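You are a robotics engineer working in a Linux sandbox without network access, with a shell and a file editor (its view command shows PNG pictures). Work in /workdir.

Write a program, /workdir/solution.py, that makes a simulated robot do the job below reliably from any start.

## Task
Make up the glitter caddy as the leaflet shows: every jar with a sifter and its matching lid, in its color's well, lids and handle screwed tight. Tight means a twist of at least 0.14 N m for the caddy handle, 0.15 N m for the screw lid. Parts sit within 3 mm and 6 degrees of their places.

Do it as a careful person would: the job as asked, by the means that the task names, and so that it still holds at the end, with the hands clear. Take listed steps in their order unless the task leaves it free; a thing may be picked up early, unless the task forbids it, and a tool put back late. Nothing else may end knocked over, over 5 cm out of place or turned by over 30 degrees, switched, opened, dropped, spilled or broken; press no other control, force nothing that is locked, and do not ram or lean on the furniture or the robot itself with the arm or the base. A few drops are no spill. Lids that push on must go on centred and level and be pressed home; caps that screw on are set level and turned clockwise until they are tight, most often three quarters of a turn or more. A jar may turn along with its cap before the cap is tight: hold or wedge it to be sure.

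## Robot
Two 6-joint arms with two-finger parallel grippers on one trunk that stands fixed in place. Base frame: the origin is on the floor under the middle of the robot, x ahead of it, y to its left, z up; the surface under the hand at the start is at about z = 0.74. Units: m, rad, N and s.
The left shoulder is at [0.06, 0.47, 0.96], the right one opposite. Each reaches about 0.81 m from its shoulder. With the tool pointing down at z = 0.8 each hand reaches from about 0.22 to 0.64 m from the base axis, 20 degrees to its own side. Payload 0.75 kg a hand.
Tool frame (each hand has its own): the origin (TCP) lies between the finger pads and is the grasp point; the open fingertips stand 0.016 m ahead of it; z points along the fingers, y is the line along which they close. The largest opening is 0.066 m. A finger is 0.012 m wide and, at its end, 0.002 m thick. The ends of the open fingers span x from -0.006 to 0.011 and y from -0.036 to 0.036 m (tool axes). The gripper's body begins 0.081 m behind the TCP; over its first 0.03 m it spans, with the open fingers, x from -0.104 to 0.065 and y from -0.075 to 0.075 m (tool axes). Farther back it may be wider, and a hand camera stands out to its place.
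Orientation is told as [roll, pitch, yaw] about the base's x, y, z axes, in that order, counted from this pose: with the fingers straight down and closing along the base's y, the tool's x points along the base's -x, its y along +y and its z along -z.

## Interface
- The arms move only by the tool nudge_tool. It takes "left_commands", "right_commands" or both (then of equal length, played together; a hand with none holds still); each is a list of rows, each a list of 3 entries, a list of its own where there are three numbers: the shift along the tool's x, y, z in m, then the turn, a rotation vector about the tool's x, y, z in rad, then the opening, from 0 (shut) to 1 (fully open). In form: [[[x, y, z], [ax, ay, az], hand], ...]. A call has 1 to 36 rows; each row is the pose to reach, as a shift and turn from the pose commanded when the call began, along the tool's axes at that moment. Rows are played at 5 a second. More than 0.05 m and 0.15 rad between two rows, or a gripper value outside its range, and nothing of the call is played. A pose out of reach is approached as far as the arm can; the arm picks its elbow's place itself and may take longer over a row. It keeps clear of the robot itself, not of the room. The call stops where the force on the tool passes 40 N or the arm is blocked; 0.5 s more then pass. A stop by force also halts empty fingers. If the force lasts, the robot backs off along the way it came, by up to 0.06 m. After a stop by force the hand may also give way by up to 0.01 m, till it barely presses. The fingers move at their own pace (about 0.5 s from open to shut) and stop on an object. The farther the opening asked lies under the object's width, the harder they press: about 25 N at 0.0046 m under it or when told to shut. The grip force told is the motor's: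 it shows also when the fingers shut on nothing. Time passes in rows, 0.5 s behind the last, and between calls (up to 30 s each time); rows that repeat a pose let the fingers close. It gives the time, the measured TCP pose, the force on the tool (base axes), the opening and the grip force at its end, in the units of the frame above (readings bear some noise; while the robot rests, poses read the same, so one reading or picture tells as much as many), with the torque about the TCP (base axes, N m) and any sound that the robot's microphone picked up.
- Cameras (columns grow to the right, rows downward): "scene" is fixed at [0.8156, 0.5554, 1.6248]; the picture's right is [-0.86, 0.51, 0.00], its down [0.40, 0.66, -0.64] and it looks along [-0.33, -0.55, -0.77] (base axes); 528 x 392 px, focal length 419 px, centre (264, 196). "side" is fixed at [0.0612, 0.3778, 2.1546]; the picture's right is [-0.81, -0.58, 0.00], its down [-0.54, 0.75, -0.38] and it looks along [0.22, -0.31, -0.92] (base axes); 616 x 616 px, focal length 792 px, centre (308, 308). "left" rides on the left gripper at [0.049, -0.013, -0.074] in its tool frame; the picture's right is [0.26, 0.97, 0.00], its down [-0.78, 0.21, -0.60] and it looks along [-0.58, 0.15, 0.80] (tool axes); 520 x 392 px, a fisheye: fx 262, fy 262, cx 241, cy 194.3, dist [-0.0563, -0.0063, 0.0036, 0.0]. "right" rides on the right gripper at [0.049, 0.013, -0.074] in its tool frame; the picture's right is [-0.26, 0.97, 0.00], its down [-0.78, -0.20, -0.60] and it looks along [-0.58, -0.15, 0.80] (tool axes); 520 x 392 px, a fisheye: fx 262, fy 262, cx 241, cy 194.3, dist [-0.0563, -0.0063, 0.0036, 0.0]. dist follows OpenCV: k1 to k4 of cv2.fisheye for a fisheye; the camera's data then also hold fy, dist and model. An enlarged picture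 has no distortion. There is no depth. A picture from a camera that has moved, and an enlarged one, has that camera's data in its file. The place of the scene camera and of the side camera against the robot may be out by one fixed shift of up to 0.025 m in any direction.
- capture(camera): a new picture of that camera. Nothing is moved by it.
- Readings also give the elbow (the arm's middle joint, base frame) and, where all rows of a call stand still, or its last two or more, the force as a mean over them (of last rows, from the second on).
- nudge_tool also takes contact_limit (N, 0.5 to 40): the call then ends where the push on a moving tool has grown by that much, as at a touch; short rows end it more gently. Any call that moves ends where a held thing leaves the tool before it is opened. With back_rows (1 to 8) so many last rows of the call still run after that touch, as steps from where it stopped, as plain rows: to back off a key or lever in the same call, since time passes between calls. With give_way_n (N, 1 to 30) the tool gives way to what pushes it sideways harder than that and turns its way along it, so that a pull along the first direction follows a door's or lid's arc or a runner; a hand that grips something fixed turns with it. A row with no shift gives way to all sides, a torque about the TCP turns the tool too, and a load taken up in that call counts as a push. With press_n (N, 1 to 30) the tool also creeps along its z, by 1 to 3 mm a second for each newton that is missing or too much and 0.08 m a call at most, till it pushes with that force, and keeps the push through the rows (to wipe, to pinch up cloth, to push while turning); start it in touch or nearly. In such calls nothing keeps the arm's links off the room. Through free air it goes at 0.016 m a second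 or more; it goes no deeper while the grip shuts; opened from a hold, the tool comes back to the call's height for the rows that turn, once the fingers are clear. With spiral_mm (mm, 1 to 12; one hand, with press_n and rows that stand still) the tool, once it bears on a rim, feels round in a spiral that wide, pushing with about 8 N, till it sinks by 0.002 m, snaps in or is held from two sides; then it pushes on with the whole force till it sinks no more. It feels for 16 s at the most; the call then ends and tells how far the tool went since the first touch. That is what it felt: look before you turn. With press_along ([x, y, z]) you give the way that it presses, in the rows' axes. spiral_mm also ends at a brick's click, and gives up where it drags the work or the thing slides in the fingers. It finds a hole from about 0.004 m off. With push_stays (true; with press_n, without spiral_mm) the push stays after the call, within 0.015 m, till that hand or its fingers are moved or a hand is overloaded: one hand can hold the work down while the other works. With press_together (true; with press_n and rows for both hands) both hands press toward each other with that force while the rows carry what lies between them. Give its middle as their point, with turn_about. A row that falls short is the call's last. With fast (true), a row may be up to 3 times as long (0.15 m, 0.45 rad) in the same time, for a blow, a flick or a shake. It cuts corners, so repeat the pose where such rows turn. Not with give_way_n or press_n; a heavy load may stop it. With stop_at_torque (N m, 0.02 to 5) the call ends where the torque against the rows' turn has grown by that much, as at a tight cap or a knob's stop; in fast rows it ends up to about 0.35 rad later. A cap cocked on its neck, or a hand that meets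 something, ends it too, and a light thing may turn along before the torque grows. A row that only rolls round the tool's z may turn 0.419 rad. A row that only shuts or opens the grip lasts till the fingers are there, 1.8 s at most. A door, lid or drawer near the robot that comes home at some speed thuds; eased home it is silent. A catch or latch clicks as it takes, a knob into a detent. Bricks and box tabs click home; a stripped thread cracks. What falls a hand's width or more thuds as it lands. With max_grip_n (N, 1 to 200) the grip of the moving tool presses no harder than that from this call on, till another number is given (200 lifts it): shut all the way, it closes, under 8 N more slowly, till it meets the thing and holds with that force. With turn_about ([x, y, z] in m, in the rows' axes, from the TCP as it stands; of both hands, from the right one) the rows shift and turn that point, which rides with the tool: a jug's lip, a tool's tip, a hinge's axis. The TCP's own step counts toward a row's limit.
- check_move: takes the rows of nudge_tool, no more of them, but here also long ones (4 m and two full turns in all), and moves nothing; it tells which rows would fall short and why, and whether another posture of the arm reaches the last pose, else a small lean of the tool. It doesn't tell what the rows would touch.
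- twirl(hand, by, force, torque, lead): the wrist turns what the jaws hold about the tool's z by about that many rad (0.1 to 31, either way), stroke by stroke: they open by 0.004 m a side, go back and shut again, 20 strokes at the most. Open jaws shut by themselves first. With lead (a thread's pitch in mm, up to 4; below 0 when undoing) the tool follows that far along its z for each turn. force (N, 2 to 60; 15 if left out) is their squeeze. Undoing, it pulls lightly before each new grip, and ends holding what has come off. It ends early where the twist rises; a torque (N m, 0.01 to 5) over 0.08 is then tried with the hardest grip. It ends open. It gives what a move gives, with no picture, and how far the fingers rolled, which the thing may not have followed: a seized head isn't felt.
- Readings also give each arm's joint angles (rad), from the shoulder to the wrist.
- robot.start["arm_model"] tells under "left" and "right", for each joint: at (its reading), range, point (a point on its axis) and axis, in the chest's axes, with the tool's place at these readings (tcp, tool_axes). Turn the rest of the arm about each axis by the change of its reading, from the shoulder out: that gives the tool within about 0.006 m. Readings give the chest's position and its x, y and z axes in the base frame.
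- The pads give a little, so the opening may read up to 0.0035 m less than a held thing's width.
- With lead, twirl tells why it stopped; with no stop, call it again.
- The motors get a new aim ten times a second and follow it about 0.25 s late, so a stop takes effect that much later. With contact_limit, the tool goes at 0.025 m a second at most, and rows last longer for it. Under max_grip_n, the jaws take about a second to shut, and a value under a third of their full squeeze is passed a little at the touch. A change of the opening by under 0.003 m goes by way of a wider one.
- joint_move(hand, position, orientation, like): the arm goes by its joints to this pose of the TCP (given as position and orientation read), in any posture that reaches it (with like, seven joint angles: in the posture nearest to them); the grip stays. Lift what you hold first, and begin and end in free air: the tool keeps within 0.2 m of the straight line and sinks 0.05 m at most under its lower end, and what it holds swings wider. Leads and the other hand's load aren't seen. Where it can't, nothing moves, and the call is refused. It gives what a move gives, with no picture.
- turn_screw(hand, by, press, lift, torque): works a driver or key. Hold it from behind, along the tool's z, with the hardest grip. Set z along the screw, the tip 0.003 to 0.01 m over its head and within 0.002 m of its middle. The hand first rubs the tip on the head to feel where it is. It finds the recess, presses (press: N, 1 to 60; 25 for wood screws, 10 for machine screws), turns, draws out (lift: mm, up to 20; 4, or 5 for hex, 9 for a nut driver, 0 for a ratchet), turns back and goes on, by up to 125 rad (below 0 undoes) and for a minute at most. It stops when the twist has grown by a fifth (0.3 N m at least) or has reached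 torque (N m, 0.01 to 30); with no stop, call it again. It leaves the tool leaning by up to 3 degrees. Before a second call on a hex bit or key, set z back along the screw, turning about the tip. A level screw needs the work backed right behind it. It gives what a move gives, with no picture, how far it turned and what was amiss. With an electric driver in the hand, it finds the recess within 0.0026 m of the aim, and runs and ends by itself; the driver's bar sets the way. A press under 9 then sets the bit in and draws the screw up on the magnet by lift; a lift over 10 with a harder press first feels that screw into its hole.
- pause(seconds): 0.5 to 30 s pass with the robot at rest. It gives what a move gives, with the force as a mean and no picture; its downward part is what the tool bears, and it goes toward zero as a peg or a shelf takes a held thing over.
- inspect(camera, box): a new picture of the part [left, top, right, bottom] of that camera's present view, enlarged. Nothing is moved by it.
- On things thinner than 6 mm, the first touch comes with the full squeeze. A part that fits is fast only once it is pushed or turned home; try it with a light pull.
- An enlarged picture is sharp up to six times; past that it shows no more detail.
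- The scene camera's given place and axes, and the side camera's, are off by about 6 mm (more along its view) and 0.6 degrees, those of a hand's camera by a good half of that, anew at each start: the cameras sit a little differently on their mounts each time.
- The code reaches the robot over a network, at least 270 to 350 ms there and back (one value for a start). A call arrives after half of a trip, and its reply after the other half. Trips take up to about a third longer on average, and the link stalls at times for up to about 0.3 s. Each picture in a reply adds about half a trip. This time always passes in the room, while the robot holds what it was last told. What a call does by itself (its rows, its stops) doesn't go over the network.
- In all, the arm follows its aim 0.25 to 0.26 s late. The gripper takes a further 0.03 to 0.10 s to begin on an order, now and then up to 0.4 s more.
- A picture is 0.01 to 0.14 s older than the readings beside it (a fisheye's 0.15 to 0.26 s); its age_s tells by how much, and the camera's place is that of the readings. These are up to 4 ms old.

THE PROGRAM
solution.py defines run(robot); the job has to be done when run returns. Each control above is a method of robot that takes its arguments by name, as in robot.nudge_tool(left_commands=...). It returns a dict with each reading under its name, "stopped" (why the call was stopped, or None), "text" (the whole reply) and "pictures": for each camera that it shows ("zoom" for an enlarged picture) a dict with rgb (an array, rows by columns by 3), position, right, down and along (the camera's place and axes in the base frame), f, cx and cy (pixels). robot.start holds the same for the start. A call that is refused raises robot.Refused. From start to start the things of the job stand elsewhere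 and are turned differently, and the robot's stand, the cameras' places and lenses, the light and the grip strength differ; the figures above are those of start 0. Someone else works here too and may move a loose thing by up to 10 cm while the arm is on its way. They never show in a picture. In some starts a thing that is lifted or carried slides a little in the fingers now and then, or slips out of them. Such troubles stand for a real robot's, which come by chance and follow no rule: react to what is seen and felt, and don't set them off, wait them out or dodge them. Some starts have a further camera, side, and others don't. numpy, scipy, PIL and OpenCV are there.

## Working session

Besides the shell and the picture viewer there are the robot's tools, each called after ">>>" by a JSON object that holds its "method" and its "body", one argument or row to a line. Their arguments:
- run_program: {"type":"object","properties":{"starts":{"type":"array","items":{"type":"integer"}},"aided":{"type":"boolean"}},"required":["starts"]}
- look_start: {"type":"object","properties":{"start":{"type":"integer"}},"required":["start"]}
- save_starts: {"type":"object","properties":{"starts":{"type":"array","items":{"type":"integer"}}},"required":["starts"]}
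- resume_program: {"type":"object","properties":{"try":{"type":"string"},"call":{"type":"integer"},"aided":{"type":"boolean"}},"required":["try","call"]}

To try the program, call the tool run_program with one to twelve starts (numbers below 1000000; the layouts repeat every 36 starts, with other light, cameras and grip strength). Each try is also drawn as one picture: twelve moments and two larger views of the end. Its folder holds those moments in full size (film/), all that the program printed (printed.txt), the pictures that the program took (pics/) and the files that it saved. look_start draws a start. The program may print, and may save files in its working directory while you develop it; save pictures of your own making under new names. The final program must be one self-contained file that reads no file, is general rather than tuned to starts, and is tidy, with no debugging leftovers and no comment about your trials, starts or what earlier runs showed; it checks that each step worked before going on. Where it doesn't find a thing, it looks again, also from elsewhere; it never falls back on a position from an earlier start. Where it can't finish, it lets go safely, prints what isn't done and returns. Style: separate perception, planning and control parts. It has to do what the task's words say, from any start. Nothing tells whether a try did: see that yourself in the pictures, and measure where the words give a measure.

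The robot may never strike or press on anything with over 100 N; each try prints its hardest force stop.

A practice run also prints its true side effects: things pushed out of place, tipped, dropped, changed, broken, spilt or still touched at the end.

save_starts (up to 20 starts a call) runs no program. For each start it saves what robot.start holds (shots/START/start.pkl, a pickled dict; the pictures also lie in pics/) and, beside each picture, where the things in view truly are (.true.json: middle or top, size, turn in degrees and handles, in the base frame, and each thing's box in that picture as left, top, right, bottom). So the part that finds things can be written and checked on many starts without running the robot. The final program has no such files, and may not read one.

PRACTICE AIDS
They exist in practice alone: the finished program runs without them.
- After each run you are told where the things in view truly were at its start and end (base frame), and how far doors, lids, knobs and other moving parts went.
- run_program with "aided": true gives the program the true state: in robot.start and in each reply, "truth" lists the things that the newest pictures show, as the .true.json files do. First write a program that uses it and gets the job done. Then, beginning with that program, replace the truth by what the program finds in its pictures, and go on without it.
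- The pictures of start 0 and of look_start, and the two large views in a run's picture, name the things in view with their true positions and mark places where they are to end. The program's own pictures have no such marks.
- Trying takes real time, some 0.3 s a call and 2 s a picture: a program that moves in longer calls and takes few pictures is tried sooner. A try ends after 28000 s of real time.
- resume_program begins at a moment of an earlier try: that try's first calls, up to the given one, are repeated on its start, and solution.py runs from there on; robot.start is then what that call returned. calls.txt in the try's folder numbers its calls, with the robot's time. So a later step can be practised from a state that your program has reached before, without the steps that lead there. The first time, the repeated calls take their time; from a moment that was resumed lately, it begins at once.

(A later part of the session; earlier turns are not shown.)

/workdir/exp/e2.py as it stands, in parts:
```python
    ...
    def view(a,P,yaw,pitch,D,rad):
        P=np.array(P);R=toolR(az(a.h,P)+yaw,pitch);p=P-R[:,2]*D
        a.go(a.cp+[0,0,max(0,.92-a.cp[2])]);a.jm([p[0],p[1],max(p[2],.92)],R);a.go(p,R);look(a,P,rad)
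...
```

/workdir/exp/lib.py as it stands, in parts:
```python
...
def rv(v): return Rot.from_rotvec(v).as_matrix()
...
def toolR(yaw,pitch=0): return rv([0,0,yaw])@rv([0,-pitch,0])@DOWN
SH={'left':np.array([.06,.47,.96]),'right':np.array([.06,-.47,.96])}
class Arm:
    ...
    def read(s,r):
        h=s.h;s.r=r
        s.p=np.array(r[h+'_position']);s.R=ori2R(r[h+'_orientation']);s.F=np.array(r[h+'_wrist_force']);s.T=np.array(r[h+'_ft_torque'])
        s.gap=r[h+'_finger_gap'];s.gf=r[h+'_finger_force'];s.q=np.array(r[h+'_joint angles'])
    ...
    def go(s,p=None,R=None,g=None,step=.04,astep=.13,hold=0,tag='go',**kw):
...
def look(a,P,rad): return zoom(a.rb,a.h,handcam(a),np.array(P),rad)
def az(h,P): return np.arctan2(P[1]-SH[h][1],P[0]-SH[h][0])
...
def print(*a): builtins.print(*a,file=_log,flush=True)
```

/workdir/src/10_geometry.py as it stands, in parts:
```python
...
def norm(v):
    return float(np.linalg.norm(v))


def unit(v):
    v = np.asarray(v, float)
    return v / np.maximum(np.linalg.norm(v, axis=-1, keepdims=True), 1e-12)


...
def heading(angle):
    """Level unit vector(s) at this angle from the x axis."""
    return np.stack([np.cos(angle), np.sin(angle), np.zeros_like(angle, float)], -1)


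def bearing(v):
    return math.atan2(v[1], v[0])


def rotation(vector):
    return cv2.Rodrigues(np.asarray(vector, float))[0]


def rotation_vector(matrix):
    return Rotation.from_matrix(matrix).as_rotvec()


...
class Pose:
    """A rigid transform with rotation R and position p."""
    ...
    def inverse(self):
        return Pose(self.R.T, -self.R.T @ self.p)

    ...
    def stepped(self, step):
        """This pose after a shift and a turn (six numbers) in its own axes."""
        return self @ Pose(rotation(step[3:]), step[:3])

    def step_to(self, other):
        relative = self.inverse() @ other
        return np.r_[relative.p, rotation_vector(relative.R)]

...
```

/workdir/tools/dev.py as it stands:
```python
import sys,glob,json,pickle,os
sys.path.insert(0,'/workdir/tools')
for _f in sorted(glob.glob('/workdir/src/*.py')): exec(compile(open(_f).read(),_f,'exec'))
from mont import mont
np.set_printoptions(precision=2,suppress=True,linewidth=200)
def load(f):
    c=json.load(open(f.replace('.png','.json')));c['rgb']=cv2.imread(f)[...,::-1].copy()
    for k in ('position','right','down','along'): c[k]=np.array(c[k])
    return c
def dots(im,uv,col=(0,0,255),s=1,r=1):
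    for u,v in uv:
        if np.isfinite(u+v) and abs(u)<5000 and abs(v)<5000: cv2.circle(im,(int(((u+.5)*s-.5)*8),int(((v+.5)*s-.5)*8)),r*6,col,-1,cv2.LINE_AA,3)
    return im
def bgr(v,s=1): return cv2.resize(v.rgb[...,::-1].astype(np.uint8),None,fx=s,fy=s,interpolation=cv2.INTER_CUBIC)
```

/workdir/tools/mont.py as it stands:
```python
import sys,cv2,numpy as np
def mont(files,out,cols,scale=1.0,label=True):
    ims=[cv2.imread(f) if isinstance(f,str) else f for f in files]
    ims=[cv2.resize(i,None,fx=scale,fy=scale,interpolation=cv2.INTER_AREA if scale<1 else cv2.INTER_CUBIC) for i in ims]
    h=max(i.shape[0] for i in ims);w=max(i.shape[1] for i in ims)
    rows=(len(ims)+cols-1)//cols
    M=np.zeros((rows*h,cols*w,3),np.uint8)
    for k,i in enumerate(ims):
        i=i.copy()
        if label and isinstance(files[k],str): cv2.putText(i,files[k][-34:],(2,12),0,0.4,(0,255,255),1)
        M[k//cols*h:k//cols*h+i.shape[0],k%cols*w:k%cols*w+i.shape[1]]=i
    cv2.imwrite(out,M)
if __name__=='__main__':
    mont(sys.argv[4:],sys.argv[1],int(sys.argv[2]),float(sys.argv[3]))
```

View /workdir/view/a.png

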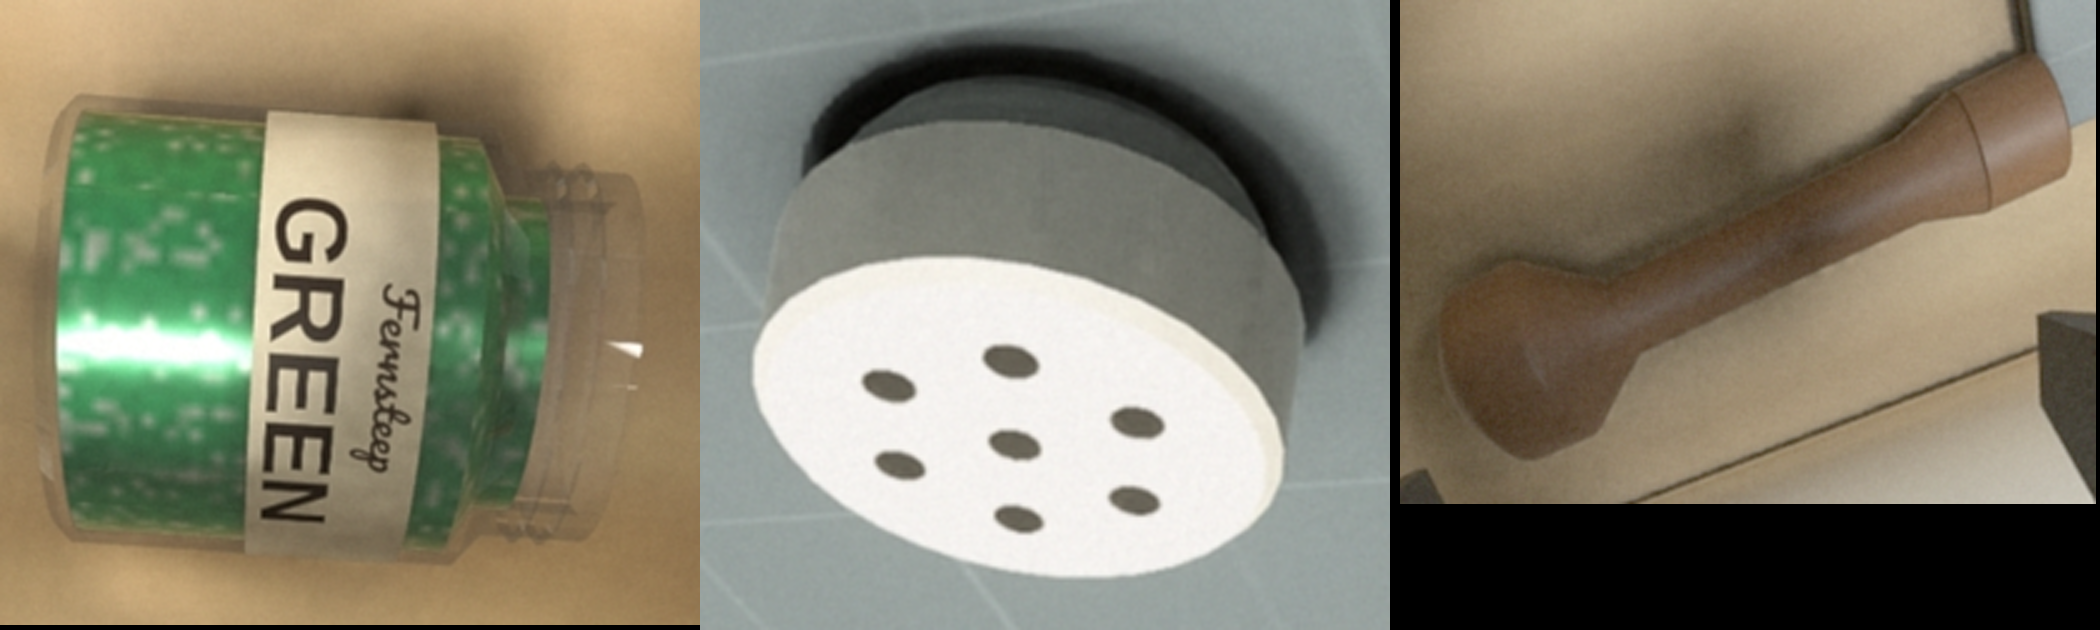

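```bash
cd /workdir; cat > src/20_parts.py <<'E'
# ======================================================================
# The parts (lengths in metres, heights from each part's foot)
# ======================================================================

COLOURS = ("pink", "gold", "green", "blue", "purple")  # anticlockwise round the caddy

WELL_CIRCLE = 0.063
RING_RADII = (0.0235, 0.0305)
CADDY_HEIGHT = 0.022
CADDY_RADIUS = 0.100


def well_centre(colour):
    """Middle of a well's mouth in the caddy's frame, whose origin is at the stud's root."""
    return WELL_CIRCLE * heading(2 * math.pi * COLOURS.index(colour) / 5)


E
cat > src/30_view.py <<'E'
# ======================================================================
# Perception: pictures
# ======================================================================

class View:
    """A picture together with its lens and the pose of its camera."""

    def __init__(self, picture, pose=None):
        self.rgb = np.asarray(picture["rgb"], np.float32)
        self.height, self.width = self.rgb.shape[:2]
        self.f = float(picture["f"])
        self.centre = np.array([picture["cx"], picture["cy"]]) - 0.5
        fisheye = picture.get("model") == "fisheye"
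        self.bend = np.r_[np.asarray(picture["dist"], float)[::-1], 1.0] if fisheye else None
        axes = np.column_stack([picture[k] for k in ("right", "down", "along")])
        self.told_pose = Pose(Rotation.from_matrix(axes).as_matrix(), picture["position"])
        self.pose = pose or self.told_pose

    def project(self, points):
        local = (np.asarray(points, float) - self.pose.p) @ self.pose.R
        across, depth = local[..., :2], local[..., 2:]
        if self.bend is None:
            return self.centre + self.f * across / np.maximum(depth, 1e-4)
        radius = np.maximum(np.linalg.norm(across, axis=-1, keepdims=True), 1e-9)
        angle = np.arctan2(radius, depth)
        return self.centre + self.f * angle * np.polyval(self.bend, angle**2) * across / radius

    def rays(self, pixels):
        across = (np.asarray(pixels, float) - self.centre) / self.f
        if self.bend is not None:
            radius = np.maximum(np.linalg.norm(across, axis=-1, keepdims=True), 1e-9)
            angle = radius
            for _ in range(8):
                angle = np.minimum(radius / np.polyval(self.bend, angle**2), 1.55)
            across = across / radius * np.tan(angle)
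        return unit(np.concatenate([across, np.ones_like(across[..., :1])], -1)) @ self.pose.R.T

    def on_level(self, pixels, z):
        rays = self.rays(pixels)
        return self.pose.p + rays * (z - self.pose.p[2]) / np.minimum(rays[..., 2:], -1e-3)

    def scale(self, point):
        """Pixels to a metre at this point."""
        sight = point - self.pose.p
        return self.f / (norm(sight) if self.bend is not None else max(sight @ self.pose.z, 0.01))

    def shows(self, pixels, margin=0.0):
        limit = np.array([self.width - 1, self.height - 1]) - margin
        return np.all((pixels >= margin) & (pixels <= limit), axis=-1)

    @staticmethod
    def sample(image, pixels):
        grid = np.clip(pixels, -1e4, 1e4).astype(np.float32)
        values = cv2.remap(image, grid.reshape(-1, *grid.shape[-2:]), None, cv2.INTER_LINEAR,
                           borderMode=cv2.BORDER_REPLICATE)
        return values.reshape(grid.shape[:-1] + image.shape[2:])

    @cached_property
    def smooth(self):
        return cv2.GaussianBlur(self.rgb, (0, 0), 0.7 if self.bend is not None else 1.0)

    @cached_property
    def chroma(self):
        """Red against green and yellow against blue; shadows hardly change them."""
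        red, green, blue = cv2.split(np.log(self.smooth + 8))
        return red - green, (red + green) / 2 - blue

    @cached_property
    def strengths(self):
        """For each paint, how strongly every pixel shows it."""
        a, b = self.chroma
        raw = {
            "pink": a - np.abs(b),
            "gold": b - 2.4 * np.abs(a),
            "green": -a - 2.0 * np.maximum(-b, 0) - 0.5 * np.maximum(b, 0) - 0.05,
            "blue": -0.55 * a - 0.83 * b - np.abs(0.83 * a - 0.55 * b) - 0.08,
            "purple": 0.6 * a - 0.8 * b - np.abs(0.8 * a + 0.6 * b),
            "brown": 1.5 * np.minimum(a - 0.5 * b, b - 0.4 * a),
        }
        return {name: np.clip(value, 0, 0.45) for name, value in raw.items()}

    @cached_property
    def blind(self):
        """1 where the black fingers or the rim of the lens hide the room."""
        spread = self.smooth.max(axis=2) - self.smooth.min(axis=2)
        dark = (self.smooth.max(axis=2) < 48) & (spread < 14)
        dark = cv2.morphologyEx(dark.astype(np.uint8), cv2.MORPH_OPEN, np.ones((5, 5), np.uint8))
        return cv2.dilate(dark, np.ones((5, 5), np.uint8)).astype(np.float32)


E
cat > src/32_fit.py <<'E'
# ======================================================================
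# Perception: fitting the outline of a known shape to a picture
# ======================================================================

@dataclass
class Outline:
    """Points on the edge of a painted area, with the edge's run and its outer side."""
    points: np.ndarray
    tangents: np.ndarray
    outward: np.ndarray
    paints: np.ndarray

    def __getitem__(self, keep):
        return Outline(self.points[keep], self.tangents[keep], self.outward[keep], self.paints[keep])


class Turned:
    """A solid of revolution, given as (radius, height) pairs in millimetres."""

    def __init__(self, *profile):
        self.radii, self.heights = np.array(profile, float).T / 1000
        self.length = self.heights[-1]
        self.radius = self.radii.max()

    def holds(self, points, margin=0.0):
        height = points[..., 2]
        inside = np.hypot(points[..., 0], points[..., 1]) < np.interp(height, self.heights, self.radii) + margin
        return inside & (height > self.heights[0] - margin) & (height < self.length + margin)

    def crossed(self, eye, points, margin=0.0, beyond=True):
        """Whether the line of sight to each point (and on, if beyond) runs through the solid."""
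        sight = unit(points - eye)
        reach = math.hypot(self.radius, self.length / 2) + margin
        depth = (sight @ (UP * self.length / 2 - eye))[:, None] + np.arange(-reach, reach, 0.001)
        inside = self.holds(eye + depth[..., None] * sight[:, None], margin)
        if not beyond:
            inside &= depth < np.linalg.norm(points - eye, axis=1)[:, None]
        return inside.any(axis=1)

    def outline(self, eye, paint, spacing=0.0015):
        points, tangents, outward = [], [], []
        for radius, height in zip(self.radii, self.heights):
            radial = heading(np.arange(0, 2 * math.pi, spacing / radius))
            points.append(radius * radial + UP * height)
            tangents.append(np.cross(UP, radial))
            outward.append(radial + UP * (height / self.length - 0.5))
        for i in range(len(self.radii) - 1):
            (r0, r1), (h0, h1) = self.radii[i:i + 2], self.heights[i:i + 2]
            slope = (r1 - r0) / (h1 - h0)
            cosine = (r0 + slope * (eye[2] - h0)) / max(math.hypot(eye[0], eye[1]), 1e-6)
            if abs(cosine) < 1:
                shares = np.linspace(0, 1, int((h1 - h0) / spacing) + 3)[1:-1, None]
                for side in (-1, 1):
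                    radial = heading(bearing(eye) + side * math.acos(cosine))
                    run = (r1 - r0) * radial + (h1 - h0) * UP
                    points.append(r0 * radial + h0 * UP + shares * run)
                    tangents.append(np.tile(unit(run), (len(shares), 1)))
                    outward.append(np.tile(unit(radial - slope * UP), (len(shares), 1)))
        points, tangents, outward = (np.concatenate(x) for x in (points, tangents, outward))
        across = unit(np.cross(tangents, points - eye))
        across *= np.where(np.sum(across * outward, axis=1) < 0, -1, 1)[:, None]
        free = ~(self.crossed(eye, points + 0.0003 * across) | self.crossed(eye, points + 0.0012 * across))
        return Outline(points, tangents, across, np.full(len(points), paint))[free]


def ring_outline(count=48):
    """The outer edges of the caddy's five painted rings."""
    radial = np.tile(heading(np.arange(count) * 2 * math.pi / count), (5, 1))
    centres = np.repeat([well_centre(colour) for colour in COLOURS], count, axis=0)
    return Outline(centres + RING_RADII[1] * radial, np.cross(UP, radial), radial, np.repeat(COLOURS, count))


def trace_edges(view, outline, pose, reach):
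    """Searches across the outline for where each paint ends.

    Returns the pixels found, the search directions, whether each point could
    be seen at all and whether it has a clear edge."""
    pixels = view.project(pose @ outline.points)
    run = unit(view.project(pose @ (outline.points + 1e-4 * outline.tangents)) - pixels)
    normals = run[:, ::-1] * [1, -1]
    away = view.project(pose @ (outline.points + 1e-4 * outline.outward)) - pixels
    normals *= np.where(np.sum(normals * away, axis=1) < 0, -1, 1)[:, None]

    scale = view.scale(pose.p)
    width = int(np.clip(0.0018 * scale, 2, 7))
    span = max(2, int(reach * scale))
    offsets = np.arange(-span - width - 4, span + width + 5)
    lines = pixels[:, None] + offsets[:, None] * normals[:, None]
    strength = np.zeros(lines.shape[:2], np.float32)
    for paint in set(outline.paints):
        chosen = outline.paints == paint
        strength[chosen] = view.sample(view.strengths[paint], lines[chosen])
    drop = ndimage.correlate1d(strength, np.r_[np.ones(width), 0, -np.ones(width)] / width, axis=1)
    nearness = np.where(np.abs(offsets) <= span, 1 - 0.4 * (offsets / span) ** 2, np.nan)
    best = np.nanargmax(drop * nearness + 1e-4 * nearness, axis=1)
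    rows = np.arange(len(best))

    colours = view.sample(view.smooth, lines[rows[:, None], best[:, None] + np.arange(-3, 5)])
    slope = np.linalg.norm(np.diff(colours, axis=1), axis=2) ** 3 + 1e-6
    fine = offsets[best] + slope @ np.arange(-2.5, 4) / slope.sum(axis=1)
    found = pixels + fine[:, None] * normals

    seen = view.shows(pixels, 4) & (view.sample(view.blind, pixels) < 0.5)
    clear = (drop[rows, best] > 0.06) & view.shows(found, 4) & (view.sample(view.blind, found + 2 * normals) < 0.5)
    return found, normals, seen, clear


@dataclass
class Fit:
    pose: Pose
    support: float  # share of the visible outline that lies on an edge
    visible: float  # share of the outline that the picture shows


def fit_outline(view, shape, pose, reaches, prior=None):
    """Moves a pose till shape(eye), its outline, lies on the picture's edges.

    prior(pose) may add residuals, in standard deviations."""
    for reach in reaches:
        outline = shape(pose.inverse() @ view.pose.p)
        if len(outline.points) < 12:
            return Fit(pose, 0.0, 0.0)
        found, normals, seen, clear = trace_edges(view, outline, pose, reach)
        if clear.sum() < 12:
            return Fit(pose, 0.0, float(seen.mean()))
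        scale = view.scale(pose.p)
        middle = outline.points.mean(axis=0)

        def moved(step):
            R = rotation(step[3:])
            return pose @ Pose(R, middle - R @ middle + step[:3])

        def residuals(step):
            trial = moved(step)
            misses = np.sum((view.project(trial @ outline.points) - found) * normals, axis=1)
            return np.r_[misses, step[:3] / 0.01, step[3:] / 0.15, prior(trial) if prior else []]

        step, count = np.zeros(6), len(found)
        jacobian = np.column_stack([residuals(d) - residuals(step) for d in 1e-5 * np.eye(6)]) / 1e-5
        for softness in (1.0, 0.5, 0.25, 0.15, 0.15):
            error = residuals(step)
            tolerance = max(0.7, softness * reach * scale)
            weights = np.ones(len(error))
            weights[:count] = 0.25 * clear / (1 + (error[:count] / tolerance) ** 2) ** 2 / tolerance
            weighted = jacobian.T * weights
            step = step - np.linalg.solve(weighted @ jacobian, weighted @ error)
        on_edge = clear & seen & (np.abs(residuals(step)[:count]) < max(1.0, 0.0004 * scale))
        pose = moved(step)
    return Fit(pose, on_edge.sum() / max(1, seen.sum()), float(seen.mean()))


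E
cat > tools/t_caddy.py <<'E'
exec(open('/workdir/tools/dev.py').read())
ims=[]
def caddy0(c,yaw): return Pose(rotation([0,0,np.radians(yaw+90)]),[c[0],c[1],.770])
for f,p0 in [('runs/007_start4/pics/042_zoom.png',caddy0([.503,-.119],101)),('runs/007_start4/pics/037_zoom.png',caddy0([.503,-.119],101)),('runs/007_start4/pics/036_zoom.png',caddy0([.503,-.119],101)),('runs/007_start4/pics/044_zoom.png',caddy0([.503,-.119],101))]:
    v=View(load(f));o=ring_outline()
    F=fit_outline(v,lambda e:o,p0,[.015,.012,.008,.005,.003,.002,.0015])
    fd,n,seen,cl=trace_edges(v,o,F.pose,.002)
    m=np.sum((v.project(F.pose@o.points)-fd)*n,1)/v.scale(F.pose.p)*1000
    print(F.pose.p*1000,np.degrees(rotation_vector(F.pose.R@p0.R.T)),F.support,F.visible,[round(np.median(m[cl&(o.paints==c)]),2) for c in COLOURS])
    im=bgr(v);dots(im,v.project(F.pose@o.points));dots(im,fd[cl],(255,0,0))
    dots(im,v.project(F.pose@(o.points-.007*o.outward))[::2],(0,0,0));dots(im,v.project(F.pose@(o.points-.007*o.outward-UP*.017))[::2],(255,255,255))
    c=heading(np.arange(0,6.28,.4))*.003
    dots(im,v.project(F.pose@np.r_[c,c+UP*.012]),(0,255,0))
    ims.append(im)
mont(ims[:3],'view/a.png',3,1.2)
E
python3 tools/t_caddy.py
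```

```text
[ 504.73 -127.53  773.2 ] [-2.27  0.11 -3.04] 0.4309623430962343 0.9958333333333333 [np.float64(-1.33), np.float64(-0.88), np.float64(-0.69), np.float64(-0.6), np.float64(-1.03)]
[ 501.57 -120.77  763.81] [-0.01  2.17 -1.59] 0.4083333333333333 1.0 [np.float64(-1.19), np.float64(-1.15), np.float64(-0.89), np.float64(-0.52), np.float64(-0.89)]
[ 512.81 -112.89  753.12] [ 1.28  0.26 -1.69] 0.4755244755244755 0.5958333333333333 [np.float64(-1.67), np.float64(-0.24), np.float64(-0.04), np.float64(-1.12), np.float64(-0.02)]
[ 505.5  -129.57  774.06] [ 0.22  2.28 -2.32] 0.4426229508196721 0.7625 [np.float64(-2.09), np.float64(-0.21), np.float64(-1.0), np.float64(-0.21), np.float64(-0.1)]
```

```bash
cd /workdir; cat > tools/t_caddy2.py <<'E'
exec(open('/workdir/tools/dev.py').read())
def caddy0(c,yaw): return Pose(rotation([0,0,np.radians(yaw+90)]),[c[0],c[1],.770])
cases=[('runs/007_start4/pics/042_zoom.png',caddy0([.503,-.119],101)),('runs/007_start4/pics/036_zoom.png',caddy0([.503,-.119],101)),('runs/007_start4/pics/044_zoom.png',caddy0([.503,-.119],101))]
for r in (.031,.0315,.032,.0325):
  RING_RADII=(0,r);out=[]
  for f,p0 in cases:
    v=View(load(f));o=ring_outline()
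    F=fit_outline(v,lambda e:o,p0,[.015,.012,.008,.005,.005,.003,.003,.002,.0015])
    fd,n,seen,cl=trace_edges(v,o,F.pose,.002)
    m=np.sum((v.project(F.pose@o.points)-fd)*n,1)/v.scale(F.pose.p)*1000
    print(r,F.pose.p*1000,np.degrees(rotation_vector(F.pose.R@p0.R.T)),round(F.support,2),np.array([np.median(m[cl&(o.paints==c)]) for c in COLOURS]))
    if r==.0315:
        g=np.arange(-.11,.11,.00025);X,Y=np.meshgrid(g,g)
        im=v.sample(v.rgb,v.project(F.pose@np.stack([X,Y,0*X],-1)))[...,::-1].astype(np.uint8).copy()
        for c in COLOURS:
            for rr in (.0235,.038): dots(im,((well_centre(c)+rr*heading(np.arange(0,6.28,.2)))[:,:2]+.11)/.00025)
        dots(im,((.003*heading(np.arange(0,6.28,.5)))[:,:2]+.11)/.00025)
        e=F.pose.inverse()@v.pose.p
        def par(P): return ((e+(P-e)*(e[2]/(e[2]-P[:,2:])))[:,:2]+.11)/.00025
        dots(im,par(.003*heading(np.arange(0,6.28,.5))+UP*.012),(0,255,0))
        for c in COLOURS: dots(im,par(well_centre(c)+.0235*heading(np.arange(0,6.28,.2))-UP*.017),(255,255,255))
        out.append(im)
  if out: mont(out[:2],'view/a.png',2)
E
python3 tools/t_caddy2.py
```

```text
0.031 [ 505.17 -127.56  772.06] [-2.1   0.44 -3.06] 0.55 [-0.87 -0.56 -0.42 -0.39 -0.66]
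0.031 [ 509.94 -114.95  755.83] [ 0.79  0.89 -1.66] 0.54 [-1.21 -0.16 -0.05 -0.78 -0.02]
0.031 [ 505.65 -128.78  772.46] [-0.47  1.57 -2.56] 0.56 [-1.88 -0.96 -0.59 -0.1  -0.09]
0.0315 [ 505.59 -127.46  770.9 ] [-2.14  0.78 -3.08] 0.91 [-0.42 -0.24 -0.15 -0.16 -0.33]
0.0315 [ 507.17 -116.99  758.64] [ 0.3   1.66 -1.56] 0.65 [-0.56 -0.1  -0.08 -0.5  -0.02]
0.0315 [ 505.78 -127.98  770.94] [-1.29  1.04 -2.8 ] 0.72 [-0.92 -0.39 -0.27 -0.05 -0.05]
0.032 [ 505.96 -127.34  769.67] [-2.22  0.92 -3.09] 0.99 [-0.02  0.03  0.09  0.05  0.04]
0.032 [ 504.38 -118.97  761.23] [-0.14  2.28 -1.55] 0.99 [-0.11 -0.06 -0.04 -0.04 -0.03]
0.032 [ 505.82 -127.3   769.68] [-2.21  0.79 -3.1 ] 0.99 [-0.03  0.03  0.05  0.02  0.  ]
0.0325 [ 506.4  -127.29  768.47] [-2.19  1.19 -3.1 ] 0.79 [0.46 0.33 0.43 0.28 0.32]
0.0325 [ 501.67 -120.87  763.71] [-0.44  2.87 -1.44] 0.82 [0.3  0.02 0.02 0.24 0.02]
0.0325 [ 505.88 -126.64  768.4 ] [-3.04  0.53 -3.38] 0.66 [0.94 0.61 0.38 0.2  0.08]
```

View /workdir/view/a.png

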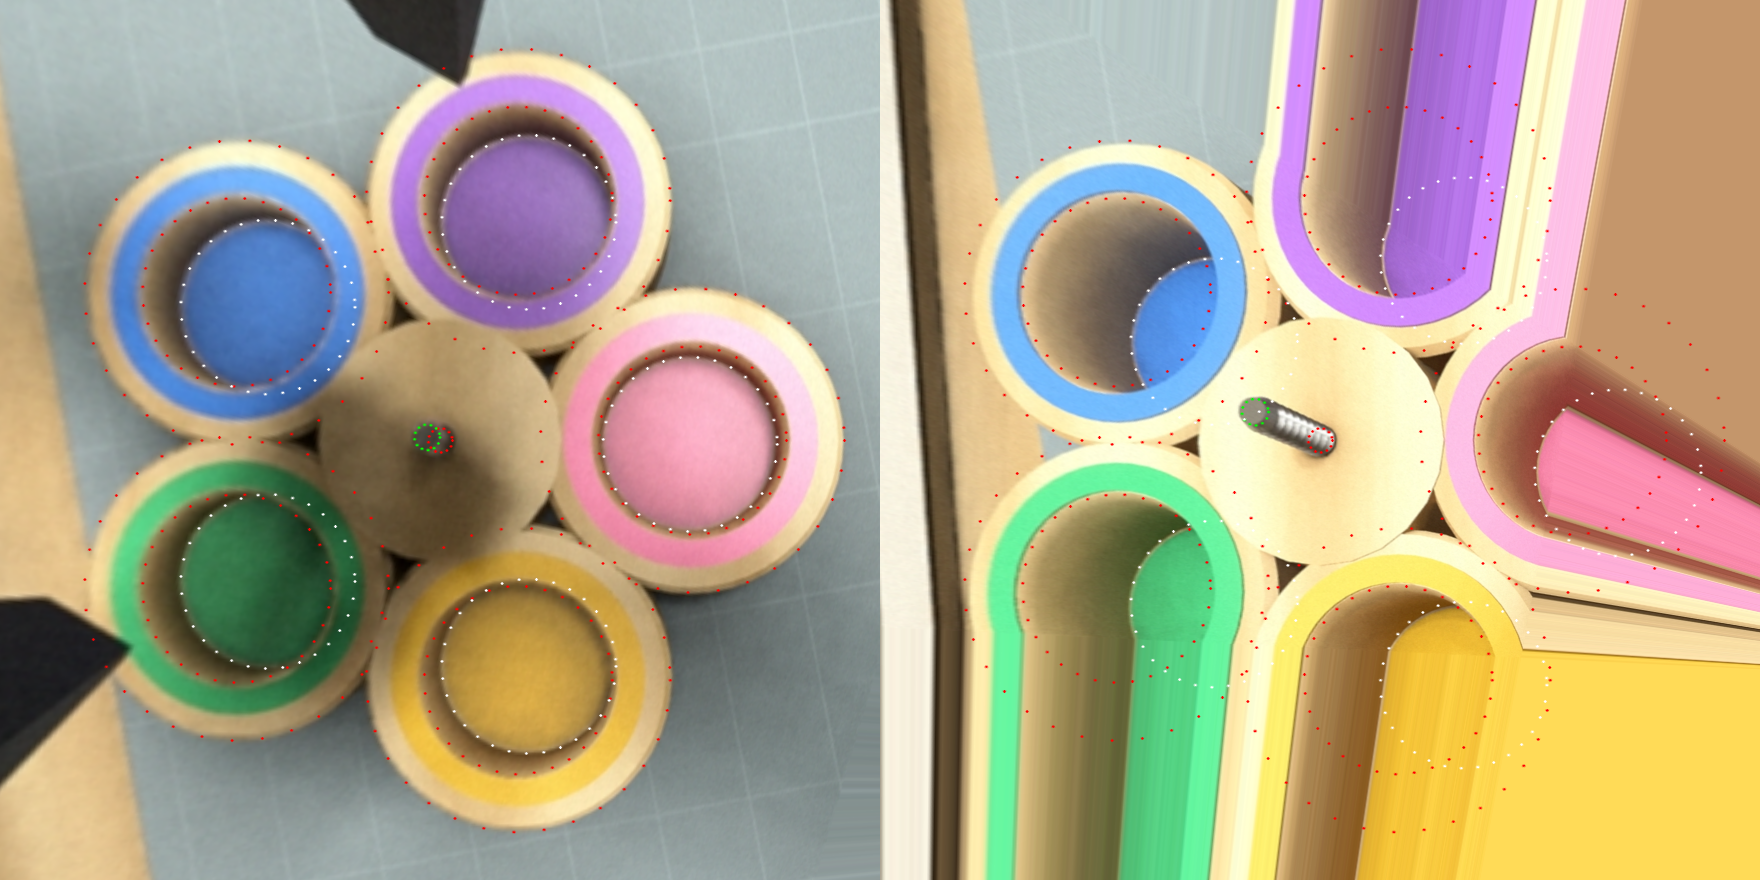

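```bash
cd /workdir; sed -i 's/^WELL_CIRCLE = .*/WELL_CIRCLE = 0.062/; s/^RING_RADII = .*/RING_RADII = (0.024, 0.0315)/' src/20_parts.py
cat > src/34_caddy.py <<'E'
def level_grid(xs, ys, z):
    x, y = np.meshgrid(xs, ys, indexing="ij")
    return np.stack([x, y, np.full_like(x, z)], -1)


def find_caddy(view, z):
    """Looks for the five rings anywhere on the level z; gives a rough pose."""
    cell = 0.004
    grid = level_grid(np.arange(0.15, 0.80, cell), np.arange(-0.55, 0.55, cell), z)
    pixels = view.project(grid)
    disc = cv2.getStructuringElement(cv2.MORPH_ELLIPSE, (15, 15)).astype(np.float32)
    maps = [np.sqrt(np.abs(cv2.filter2D(np.minimum(view.sample(view.strengths[colour], pixels), 0.2) * view.shows(pixels), -1, disc)))
            for colour in COLOURS]
    best = (-1.0, None)
    for yaw in np.radians(np.arange(0, 360, 5)):
        turn = rotation(UP * yaw)
        total = sum(np.roll(paint, np.rint(-(turn @ well_centre(colour))[:2] / cell).astype(int), (0, 1))
                    for colour, paint in zip(COLOURS, maps))
        if total.max() > best[0]:
            best = (total.max(), Pose(turn, grid[np.unravel_index(total.argmax(), total.shape)]))
    return best[1]


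E
cat > src/50_chain.py <<'E'
# ======================================================================
# Planning: the arm's kinematics
# ======================================================================

class Chain:
    """One arm's six joints, from the model that the robot gives at the start."""

    MOVING = [0, 1, 3, 4, 5, 6]

    def __init__(self, model, chest):
        self.zero = np.array(model["at"])[self.MOVING]
        self.limits = np.array(model["range"])[self.MOVING]
        self.points = chest @ np.array(model["point"])[self.MOVING]
        self.axes = unit(np.array(model["axis"])[self.MOVING] @ chest.R.T)
        tool = Rotation.from_matrix(np.array(model["tool_axes"]).T).as_matrix()
        self.tool = chest @ Pose(tool, model["tcp"])
        self.shoulder = self.points[1]

    def links(self, joints):
        """The tool's pose, and each joint's axis and a point on it."""
        frame, axes, points = Pose(), [], []
        for axis, point, angle in zip(self.axes, self.points, joints - self.zero):
            axes.append(frame.R @ axis)
            points.append(frame @ point)
            R = rotation(axis * angle)
            frame = frame @ Pose(R, point - R @ point)
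        return frame @ self.tool, np.array(axes), np.array(points)

    def forward(self, joints):
        return self.links(joints)[0]

    def inverse(self, pose, seed):
        """Joint angles near the seed that reach the pose, or None."""
        joints = np.array(seed, float)
        for _ in range(25):
            tool, axes, points = self.links(joints)
            error = np.r_[pose.p - tool.p, rotation_vector(pose.R @ tool.R.T)]
            if norm(error) < 2e-5:
                return joints
            jacobian = np.r_[np.cross(axes, tool.p - points).T, axes.T]
            step = np.linalg.solve(jacobian.T @ jacobian + 1e-5 * np.eye(6), jacobian.T @ error)
            joints += step * min(1.0, 0.6 / np.abs(step).max())
        return None


E
cat > exp/e3.py <<'E'
def run(robot):
    L=Arm(robot,'left');A=Arm(robot,'right')
    b=robot.start['truth'][0];C=np.array(b['centre'])+[0,0,.005]
    log=[];rng=np.random.default_rng(0)
    def snap(a):
        z=look(a,C,.11);log.append(dict(h=a.h,p=a.p,R=a.R,q=a.q,cam=z,cp=a.cp,cR=a.cR,F=a.F,T=a.T))
    L.go([.3,.45,1.0],toolR(0))
    a=A;s=az(a.h,C)
    for k in range(26):
        while 1:
            y=s+rng.uniform(-1.3,1.3);pi=rng.uniform(-.15,.45);R=toolR(y,pi)@rv([rng.uniform(-.2,.2),0,0])
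            p=C-R@(np.array([.049,.013,-.074])+rng.uniform(.18,.36)*np.array([-.35,-.09,.93]))
            w=p-.2*R[:,2]
            if np.linalg.norm(w-SH[a.h])<.585 and p[2]>.84 and p[0]<.52 and p[2]<1.0: break
        a.go(p,R);snap(a)
    R=toolR(s,0.1);p=C-R@(np.array([.049,.013,-.074])+.22*np.array([-.4,-.1,.9]))
    for d in ([.02,0,0],[-.02,0,0],[0,.02,0],[0,-.02,0],[0,0,.03],[0,0,-.03]):
        a.go(p+d,R);a.go(p,R);snap(a)
    for d in np.r_[np.eye(3),-np.eye(3)]*.12:
        a.go(p,R@rv(d));a.go(p,R);snap(a)
    for g in (1,.7,.4,.2):
        for h in (L,A): h.go(g=g,hold=2);robot.inspect(camera=h.h,box=[120,60,360,300])
    pickle.dump((log,robot.start['arm_model'],b),open('log.pkl','wb'))
E
cat exp/lib.py exp/e3.py > solution.py
```

```text
(no output)
```

>>> {"method": "run_program", "body": {
  "starts": [4,10,0],
  "aided": true
}}

```text
start 4: the program ran to its end; ended at 121 s after 105 calls; force stops 0; side effects: none; picture: runs/008_start4/film.png
truly, at the start (base frame, m): caddy base middle [0.503, -0.119, 0.765], turned 101.0 degrees; sifter middle [0.279, -0.008, 0.753], turned -171.0 degrees; sealed glitter jar middle [0.358, 0.069, 0.776], turned -70.0 degrees; sifter middle [0.275, 0.106, 0.752], turned -93.0 degrees; sealed glitter jar middle [0.542, 0.305, 0.776], turned 28.0 degrees; sifter middle [0.468, 0.205, 0.756], turned 98.0 degrees; sealed glitter jar middle [0.423, 0.383, 0.762], turned -3.0 degrees; sifter middle [0.59, -0.299, 0.756], turned -97.0 degrees; sealed glitter jar middle [0.49, 0.066, 0.776], turned 32.0 degrees; sifter middle [0.316, -0.299, 0.756], turned 103.0 degrees; sealed glitter jar middle [0.262, -0.122, 0.772], turned 58.0 degrees; caddy handle middle [0.609, -0.586, 0.754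], turned 177.0 degrees; screw lid middle [0.633, -0.365, 0.755], turned -110.0 degrees; screw lid middle [0.478, -0.493, 0.759], turned -117.0 degrees; screw lid middle [0.305, -0.389, 0.759], turned -180.0 degrees; screw lid middle [0.495, -0.318, 0.759], turned 6.0 degrees
truly, at the end (base frame, m): caddy base middle [0.503, -0.119, 0.765], turned 101.0 degrees; sifter middle [0.279, -0.008, 0.753], turned -171.0 degrees; sealed glitter jar middle [0.358, 0.069, 0.776], turned -70.0 degrees; sifter middle [0.275, 0.106, 0.752], turned -93.0 degrees; sealed glitter jar middle [0.542, 0.305, 0.776], turned 28.0 degrees; sifter middle [0.468, 0.205, 0.756], turned 98.0 degrees; sealed glitter jar middle [0.423, 0.383, 0.762], turned -3.0 degrees; sifter middle [0.59, -0.299, 0.756], turned -97.0 degrees; sealed glitter jar middle [0.49, 0.066, 0.776], turned 32.0 degrees; sifter middle [0.316, -0.299, 0.756], turned 103.0 degrees; sealed glitter jar middle [0.262, -0.122, 0.772], turned 58.0 degrees; caddy handle middle [0.609, -0.586, 0.754], turned 177.0 degrees; screw lid middle [0.633, -0.365, 0.755], turned -110.0 degrees; screw lid middle [0.478, -0.493, 0.759], turned -117.0 degrees; screw lid middle [0.305, -0.389, 0.759], turned -180.0 degrees; screw lid middle [0.495, -0.318, 0.759], turned 6.0 degrees

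start 10: the program ran to its end; ended at 119 s after 105 calls; force stops 0; side effects: none; picture: runs/008_start10/film.png
truly, at the start (base frame, m): caddy base middle [0.486, -0.05, 0.765], turned -90.0 degrees; sifter middle [0.28, 0.372, 0.754], turned 60.0 degrees; sealed glitter jar middle [0.528, 0.281, 0.776], turned -132.0 degrees; sifter middle [0.349, 0.217, 0.756], turned -116.0 degrees; sealed glitter jar middle [0.287, 0.084, 0.776], turned -48.0 degrees; sifter middle [0.443, -0.192, 0.756], turned -72.0 degrees; sealed glitter jar middle [0.268, 0.277, 0.772], turned -171.0 degrees; sifter middle [0.3, -0.198, 0.756], turned -23.0 degrees; sealed glitter jar middle [0.431, 0.225, 0.776], turned 146.0 degrees; sifter middle [0.29, -0.042, 0.756], turned -3.0 degrees; sealed glitter jar middle [0.489, 0.126, 0.776], turned -52.0 degrees; caddy handle middle [0.402, -0.542, 0.796], turned -18.0 degrees; screw lid middle [0.486, -0.43, 0.759], turned -71.0 degrees; screw lid middle [0.342, -0.381, 0.759], turned -174.0 degrees; screw lid middle [0.415, -0.288, 0.759], turned 154.0 degrees; screw lid middle [0.554, -0.298, 0.759], turned 114.0 degrees
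truly, at the end (base frame, m): caddy base middle [0.486, -0.05, 0.765], turned -90.0 degrees; sifter middle [0.28, 0.372, 0.754], turned 60.0 degrees; sealed glitter jar middle [0.528, 0.281, 0.776], turned -132.0 degrees; sifter middle [0.349, 0.217, 0.756], turned -116.0 degrees; sealed glitter jar middle [0.287, 0.084, 0.776], turned -48.0 degrees; sifter middle [0.443, -0.192, 0.756], turned -72.0 degrees; sealed glitter jar middle [0.268, 0.277, 0.772], turned -171.0 degrees; sifter middle [0.3, -0.198, 0.756], turned -23.0 degrees; sealed glitter jar middle [0.431, 0.225, 0.776], turned 146.0 degrees; sifter middle [0.29, -0.042, 0.756], turned -3.0 degrees; sealed glitter jar middle [0.489, 0.126, 0.776], turned -52.0 degrees; caddy handle middle [0.402, -0.542, 0.796], turned -18.0 degrees; screw lid middle [0.486, -0.43, 0.759], turned -71.0 degrees; screw lid middle [0.342, -0.381, 0.759], turned -174.0 degrees; screw lid middle [0.415, -0.288, 0.759], turned 154.0 degrees; screw lid middle [0.554, -0.298, 0.759], turned 114.0 degrees

start 0: the program ran to its end; ended at 114 s after 105 calls; force stops 0; side effects: none; picture: runs/008_start0/film.png
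truly, at the start (base frame, m): caddy base middle [0.536, -0.05, 0.765], turned -90.0 degrees; sifter middle [0.542, 0.376, 0.756], turned -60.0 degrees; sealed glitter jar middle [0.38, 0.257, 0.776], turned -104.0 degrees; sifter middle [0.409, 0.131, 0.756], turned 63.0 degrees; sealed glitter jar middle [0.479, 0.093, 0.776], turned 16.0 degrees; sifter middle [0.3, -0.011, 0.748], turned -166.0 degrees; sealed glitter jar middle [0.457, 0.228, 0.776], turned -31.0 degrees; sifter middle [0.442, -0.18, 0.756], turned 96.0 degrees; sealed glitter jar middle [0.369, 0.395, 0.773], turned -144.0 degrees; sifter middle [0.569, -0.425, 0.756], turned 164.0 degrees; sealed glitter jar middle [0.6, 0.135, 0.776], turned -2.0 degrees; caddy handle middle [0.697, -0.455, 0.794], turned 138.0 degrees; screw lid middle [0.33, -0.282, 0.758], turned -80.0 degrees; screw lid middle [0.476, -0.344, 0.759], turned -43.0 degrees; screw lid middle [0.411, -0.437, 0.759], turned -151.0 degrees; screw lid middle [0.337, -0.199, 0.759], turned 49.0 degrees
truly, at the end (base frame, m): caddy base middle [0.536, -0.05, 0.765], turned -90.0 degrees; sifter middle [0.542, 0.376, 0.756], turned -60.0 degrees; sealed glitter jar middle [0.38, 0.257, 0.776], turned -104.0 degrees; sifter middle [0.409, 0.131, 0.756], turned 63.0 degrees; sealed glitter jar middle [0.479, 0.093, 0.776], turned 16.0 degrees; sifter middle [0.3, -0.011, 0.748], turned -166.0 degrees; sealed glitter jar middle [0.457, 0.228, 0.776], turned -31.0 degrees; sifter middle [0.442, -0.18, 0.756], turned 96.0 degrees; sealed glitter jar middle [0.369, 0.395, 0.773], turned -144.0 degrees; sifter middle [0.569, -0.425, 0.756], turned 164.0 degrees; sealed glitter jar middle [0.6, 0.135, 0.776], turned -2.0 degrees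; caddy handle middle [0.697, -0.455, 0.794], turned 138.0 degrees; screw lid middle [0.33, -0.282, 0.758], turned -80.0 degrees; screw lid middle [0.476, -0.344, 0.759], turned -43.0 degrees; screw lid middle [0.411, -0.437, 0.759], turned -151.0 degrees; screw lid middle [0.337, -0.199, 0.759], turned 49.0 degrees
```

```bash
cd /workdir; cat > tools/a3.py <<'E'
exec(open('/workdir/tools/dev.py').read())
for d in sys.argv[1:]:
    log,am,b=pickle.load(open(d+'/log.pkl','rb'));K=Chain(am['right'],Pose(None,[0,0,.96]))
    R0=rotation([0,0,np.radians(b['yaw']+90)]);C0=Pose(R0,np.array(b['centre'])+[0,0,.005]-.0059*R0[:,0]);o=ring_outline();D=[]
    for e in log:
        v=View(e['cam']);F=fit_outline(v,lambda e:o,find_caddy(v,.77),[.012,.008,.005,.003,.002,.0015,.0015])
        if F.support>.8: D.append((e['q'][K.MOVING],v.pose,v.pose.inverse()@F.pose,e))
        else: print('bad',F.support,F.visible)
    print(d,len(D),np.std([(Pose(x[3]['R'],x[3]['p']).inverse()@x[1]).p for x in D],axis=0)*1000)
    def res(x):
        out=[]
        for q,told,rel,e in D:
            T,A,P=K.links(q)
            m=np.einsum('ij,ij->i',A,np.cross(P[5]-P+.05*T.z,-UP))
            cam=K.forward(q+x[12:18]+x[18:24]*m)@T.inverse()@told.stepped(x[6:12])
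            out.append(C0.stepped(x[:6]).step_to(cam@rel))
        return np.array(out)*[1000,1000,1000,57.3,57.3,57.3]
    for name,free in (('X',range(12)),('X+dq',[*range(12),13,14,15,16]),('X+dq+flex',[*range(12),13,14,15,16,19,20,21,22])):
        free=list(free)
        def full(y): x=np.zeros(24);x[free]=y;return x
        r=least_squares(lambda y:np.r_[(res(full(y))*[1,1,1,2,2,2]).ravel(),y*3],np.zeros(len(free)));x=full(r.x)
        print(name,'rms',np.sqrt((res(x)**2).mean(0)),'C',x[:3]*1000,np.degrees(x[3:6]),'X',x[6:9]*1000,np.degrees(x[9:12]),'dq',np.degrees(x[13:17]),np.degrees(x[19:23]))
    print(res(x)[-12:].T)
E
python3 tools/a3.py runs/008*
```

```text
runs/008_start0 38 [0.5  0.43 1.42]
X rms [3.17 2.4  4.62 0.33 0.36 0.4 ] C [  6.59 -15.47   0.34] [-3.69 -1.45  3.82] X [-10.25  -0.86  -6.13] [-0.59  2.26 -2.95] dq [0. 0. 0. 0.] [0. 0. 0. 0.]
X+dq rms [0.79 0.61 1.4  0.11 0.15 0.04] C [ 3.05 10.65 -4.44] [-0.16  0.25  0.79] X [ 0.39 -0.24 -2.21] [-0.06  0.77 -0.85] dq [ 0.89 -0.72  3.11 -1.79] [0. 0. 0. 0.]
X+dq+flex rms [0.79 0.6  1.4  0.11 0.15 0.05] C [ 4.59 12.08  6.72] [ 0.42 -0.38  0.77] X [ 0.39  0.42 -3.45] [-0.14  0.76 -0.83] dq [ 0.19  0.48  3.13 -1.69] [-0.3  -3.81 -2.94  0.77]
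[[-0.5  -0.26 -0.51 -0.21 -0.45 -0.43 -0.43  4.39 -0.22 -0.18 -0.28 -0.34]
 [-0.32  0.03 -0.3  -0.15 -0.24 -0.24  0.12  3.4  -0.17 -0.45 -0.01 -0.3 ]
 [-1.13 -0.5  -0.95 -0.5  -0.68 -0.75 -0.76  8.18 -0.64 -0.59 -0.5  -0.71]
 [-0.02  0.01 -0.    0.02  0.01 -0.07  0.03  0.43 -0.01 -0.03 -0.02 -0.04]
 [ 0.07 -0.   -0.01 -0.   -0.02  0.06  0.1  -0.51  0.02 -0.02  0.01  0.07]
 [ 0.04  0.07  0.05  0.05  0.03  0.03  0.06  0.06  0.05  0.04  0.02  0.05]]
runs/008_start10 38 [0.56 0.46 0.52]
X rms [1.65 1.29 2.04 0.27 0.31 0.27] C [ 2.21  9.65 -1.77] [ 1.91 -0.31 -0.65] X [-2.58 -2.76  3.96] [ 0.56 -0.15 -0.32] dq [0. 0. 0. 0.] [0. 0. 0. 0.]
X+dq rms [0.28 0.3  0.2  0.09 0.1  0.03] C [-0.82 -2.5   2.22] [ 0.09 -0.29 -0.1 ] X [-3.97 -1.28 -2.46] [ 0.06 -0.   -0.63] dq [ 0.29 -0.58 -1.12  2.07] [0. 0. 0. 0.]
X+dq+flex rms [0.28 0.3  0.19 0.08 0.1  0.04] C [ 0.17 -1.52  7.36] [ 0.43 -0.62 -0.13] X [-3.92 -1.48 -2.29] [ 0.03 -0.02 -0.6 ] dq [-0.26 -0.01 -1.12  2.11] [ 0.05 -1.88 -0.75  1.88]
[[-0.25  0.06 -0.25  0.06 -0.09  0.12  0.   -0.25  0.13  0.14 -0.08 -0.19]
 [-0.22  0.39 -0.06  0.18  0.    0.06  0.07 -0.09  0.05 -0.32  0.16  0.  ]
 [-0.28  0.28 -0.29 -0.2  -0.32  0.06 -0.27 -0.42  0.22  0.09  0.25 -0.06]
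 [ 0.1   0.12 -0.03  0.07  0.06  0.01  0.11  0.06  0.09  0.07  0.09  0.05]
 [-0.07 -0.03  0.01 -0.01 -0.    0.04 -0.07 -0.04 -0.08 -0.05 -0.   -0.06]
 [ 0.01  0.03  0.01  0.01  0.    0.   -0.    0.    0.    0.02 -0.   -0.01]]
runs/008_start4 38 [0.47 0.59 0.35]
X rms [1.77 1.45 2.61 0.27 0.22 0.34] C [2.01 9.72 3.53] [ 2.06 -0.97  1.7 ] X [-8.49  4.26 -0.32] [-0.02  2.84 -3.65] dq [0. 0. 0. 0.] [0. 0. 0. 0.]
X+dq rms [0.19 0.16 0.18 0.03 0.06 0.03] C [-5.17 -2.38  1.94] [-0.12  0.15  0.2 ] X [-5.    0.68  4.57] [-0.16  2.08 -2.64] dq [-0.18 -0.08  1.22 -1.68] [0. 0. 0. 0.]
X+dq+flex rms [0.19 0.16 0.18 0.03 0.04 0.03] C [-5.52 -2.54  0.12] [-0.08  0.08  0.19] X [-4.98  0.43  4.99] [-0.16  2.08 -2.64] dq [ 0.26 -0.08  1.22 -1.72] [-0.43 -0.43  0.3   0.97]
[[-0.01 -0.06  0.27 -0.07 -0.1   0.15  0.08  0.39  0.04 -0.39  0.02 -0.02]
 [ 0.03  0.26 -0.17  0.02 -0.   -0.1  -0.28  0.02 -0.15  0.47  0.07 -0.  ]
 [-0.08 -0.02  0.05  0.14 -0.16  0.03 -0.2  -0.22  0.1  -0.12 -0.31 -0.05]
 [-0.01  0.03 -0.03 -0.01  0.03  0.01 -0.04 -0.01 -0.02  0.06  0.02  0.  ]
 [-0.05 -0.01 -0.04 -0.05 -0.   -0.05 -0.03 -0.02 -0.03  0.   -0.06 -0.02]
 [ 0.    0.01  0.01  0.01 -0.01 -0.01 -0.01  0.02  0.06 -0.01 -0.01  0.01]]
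```

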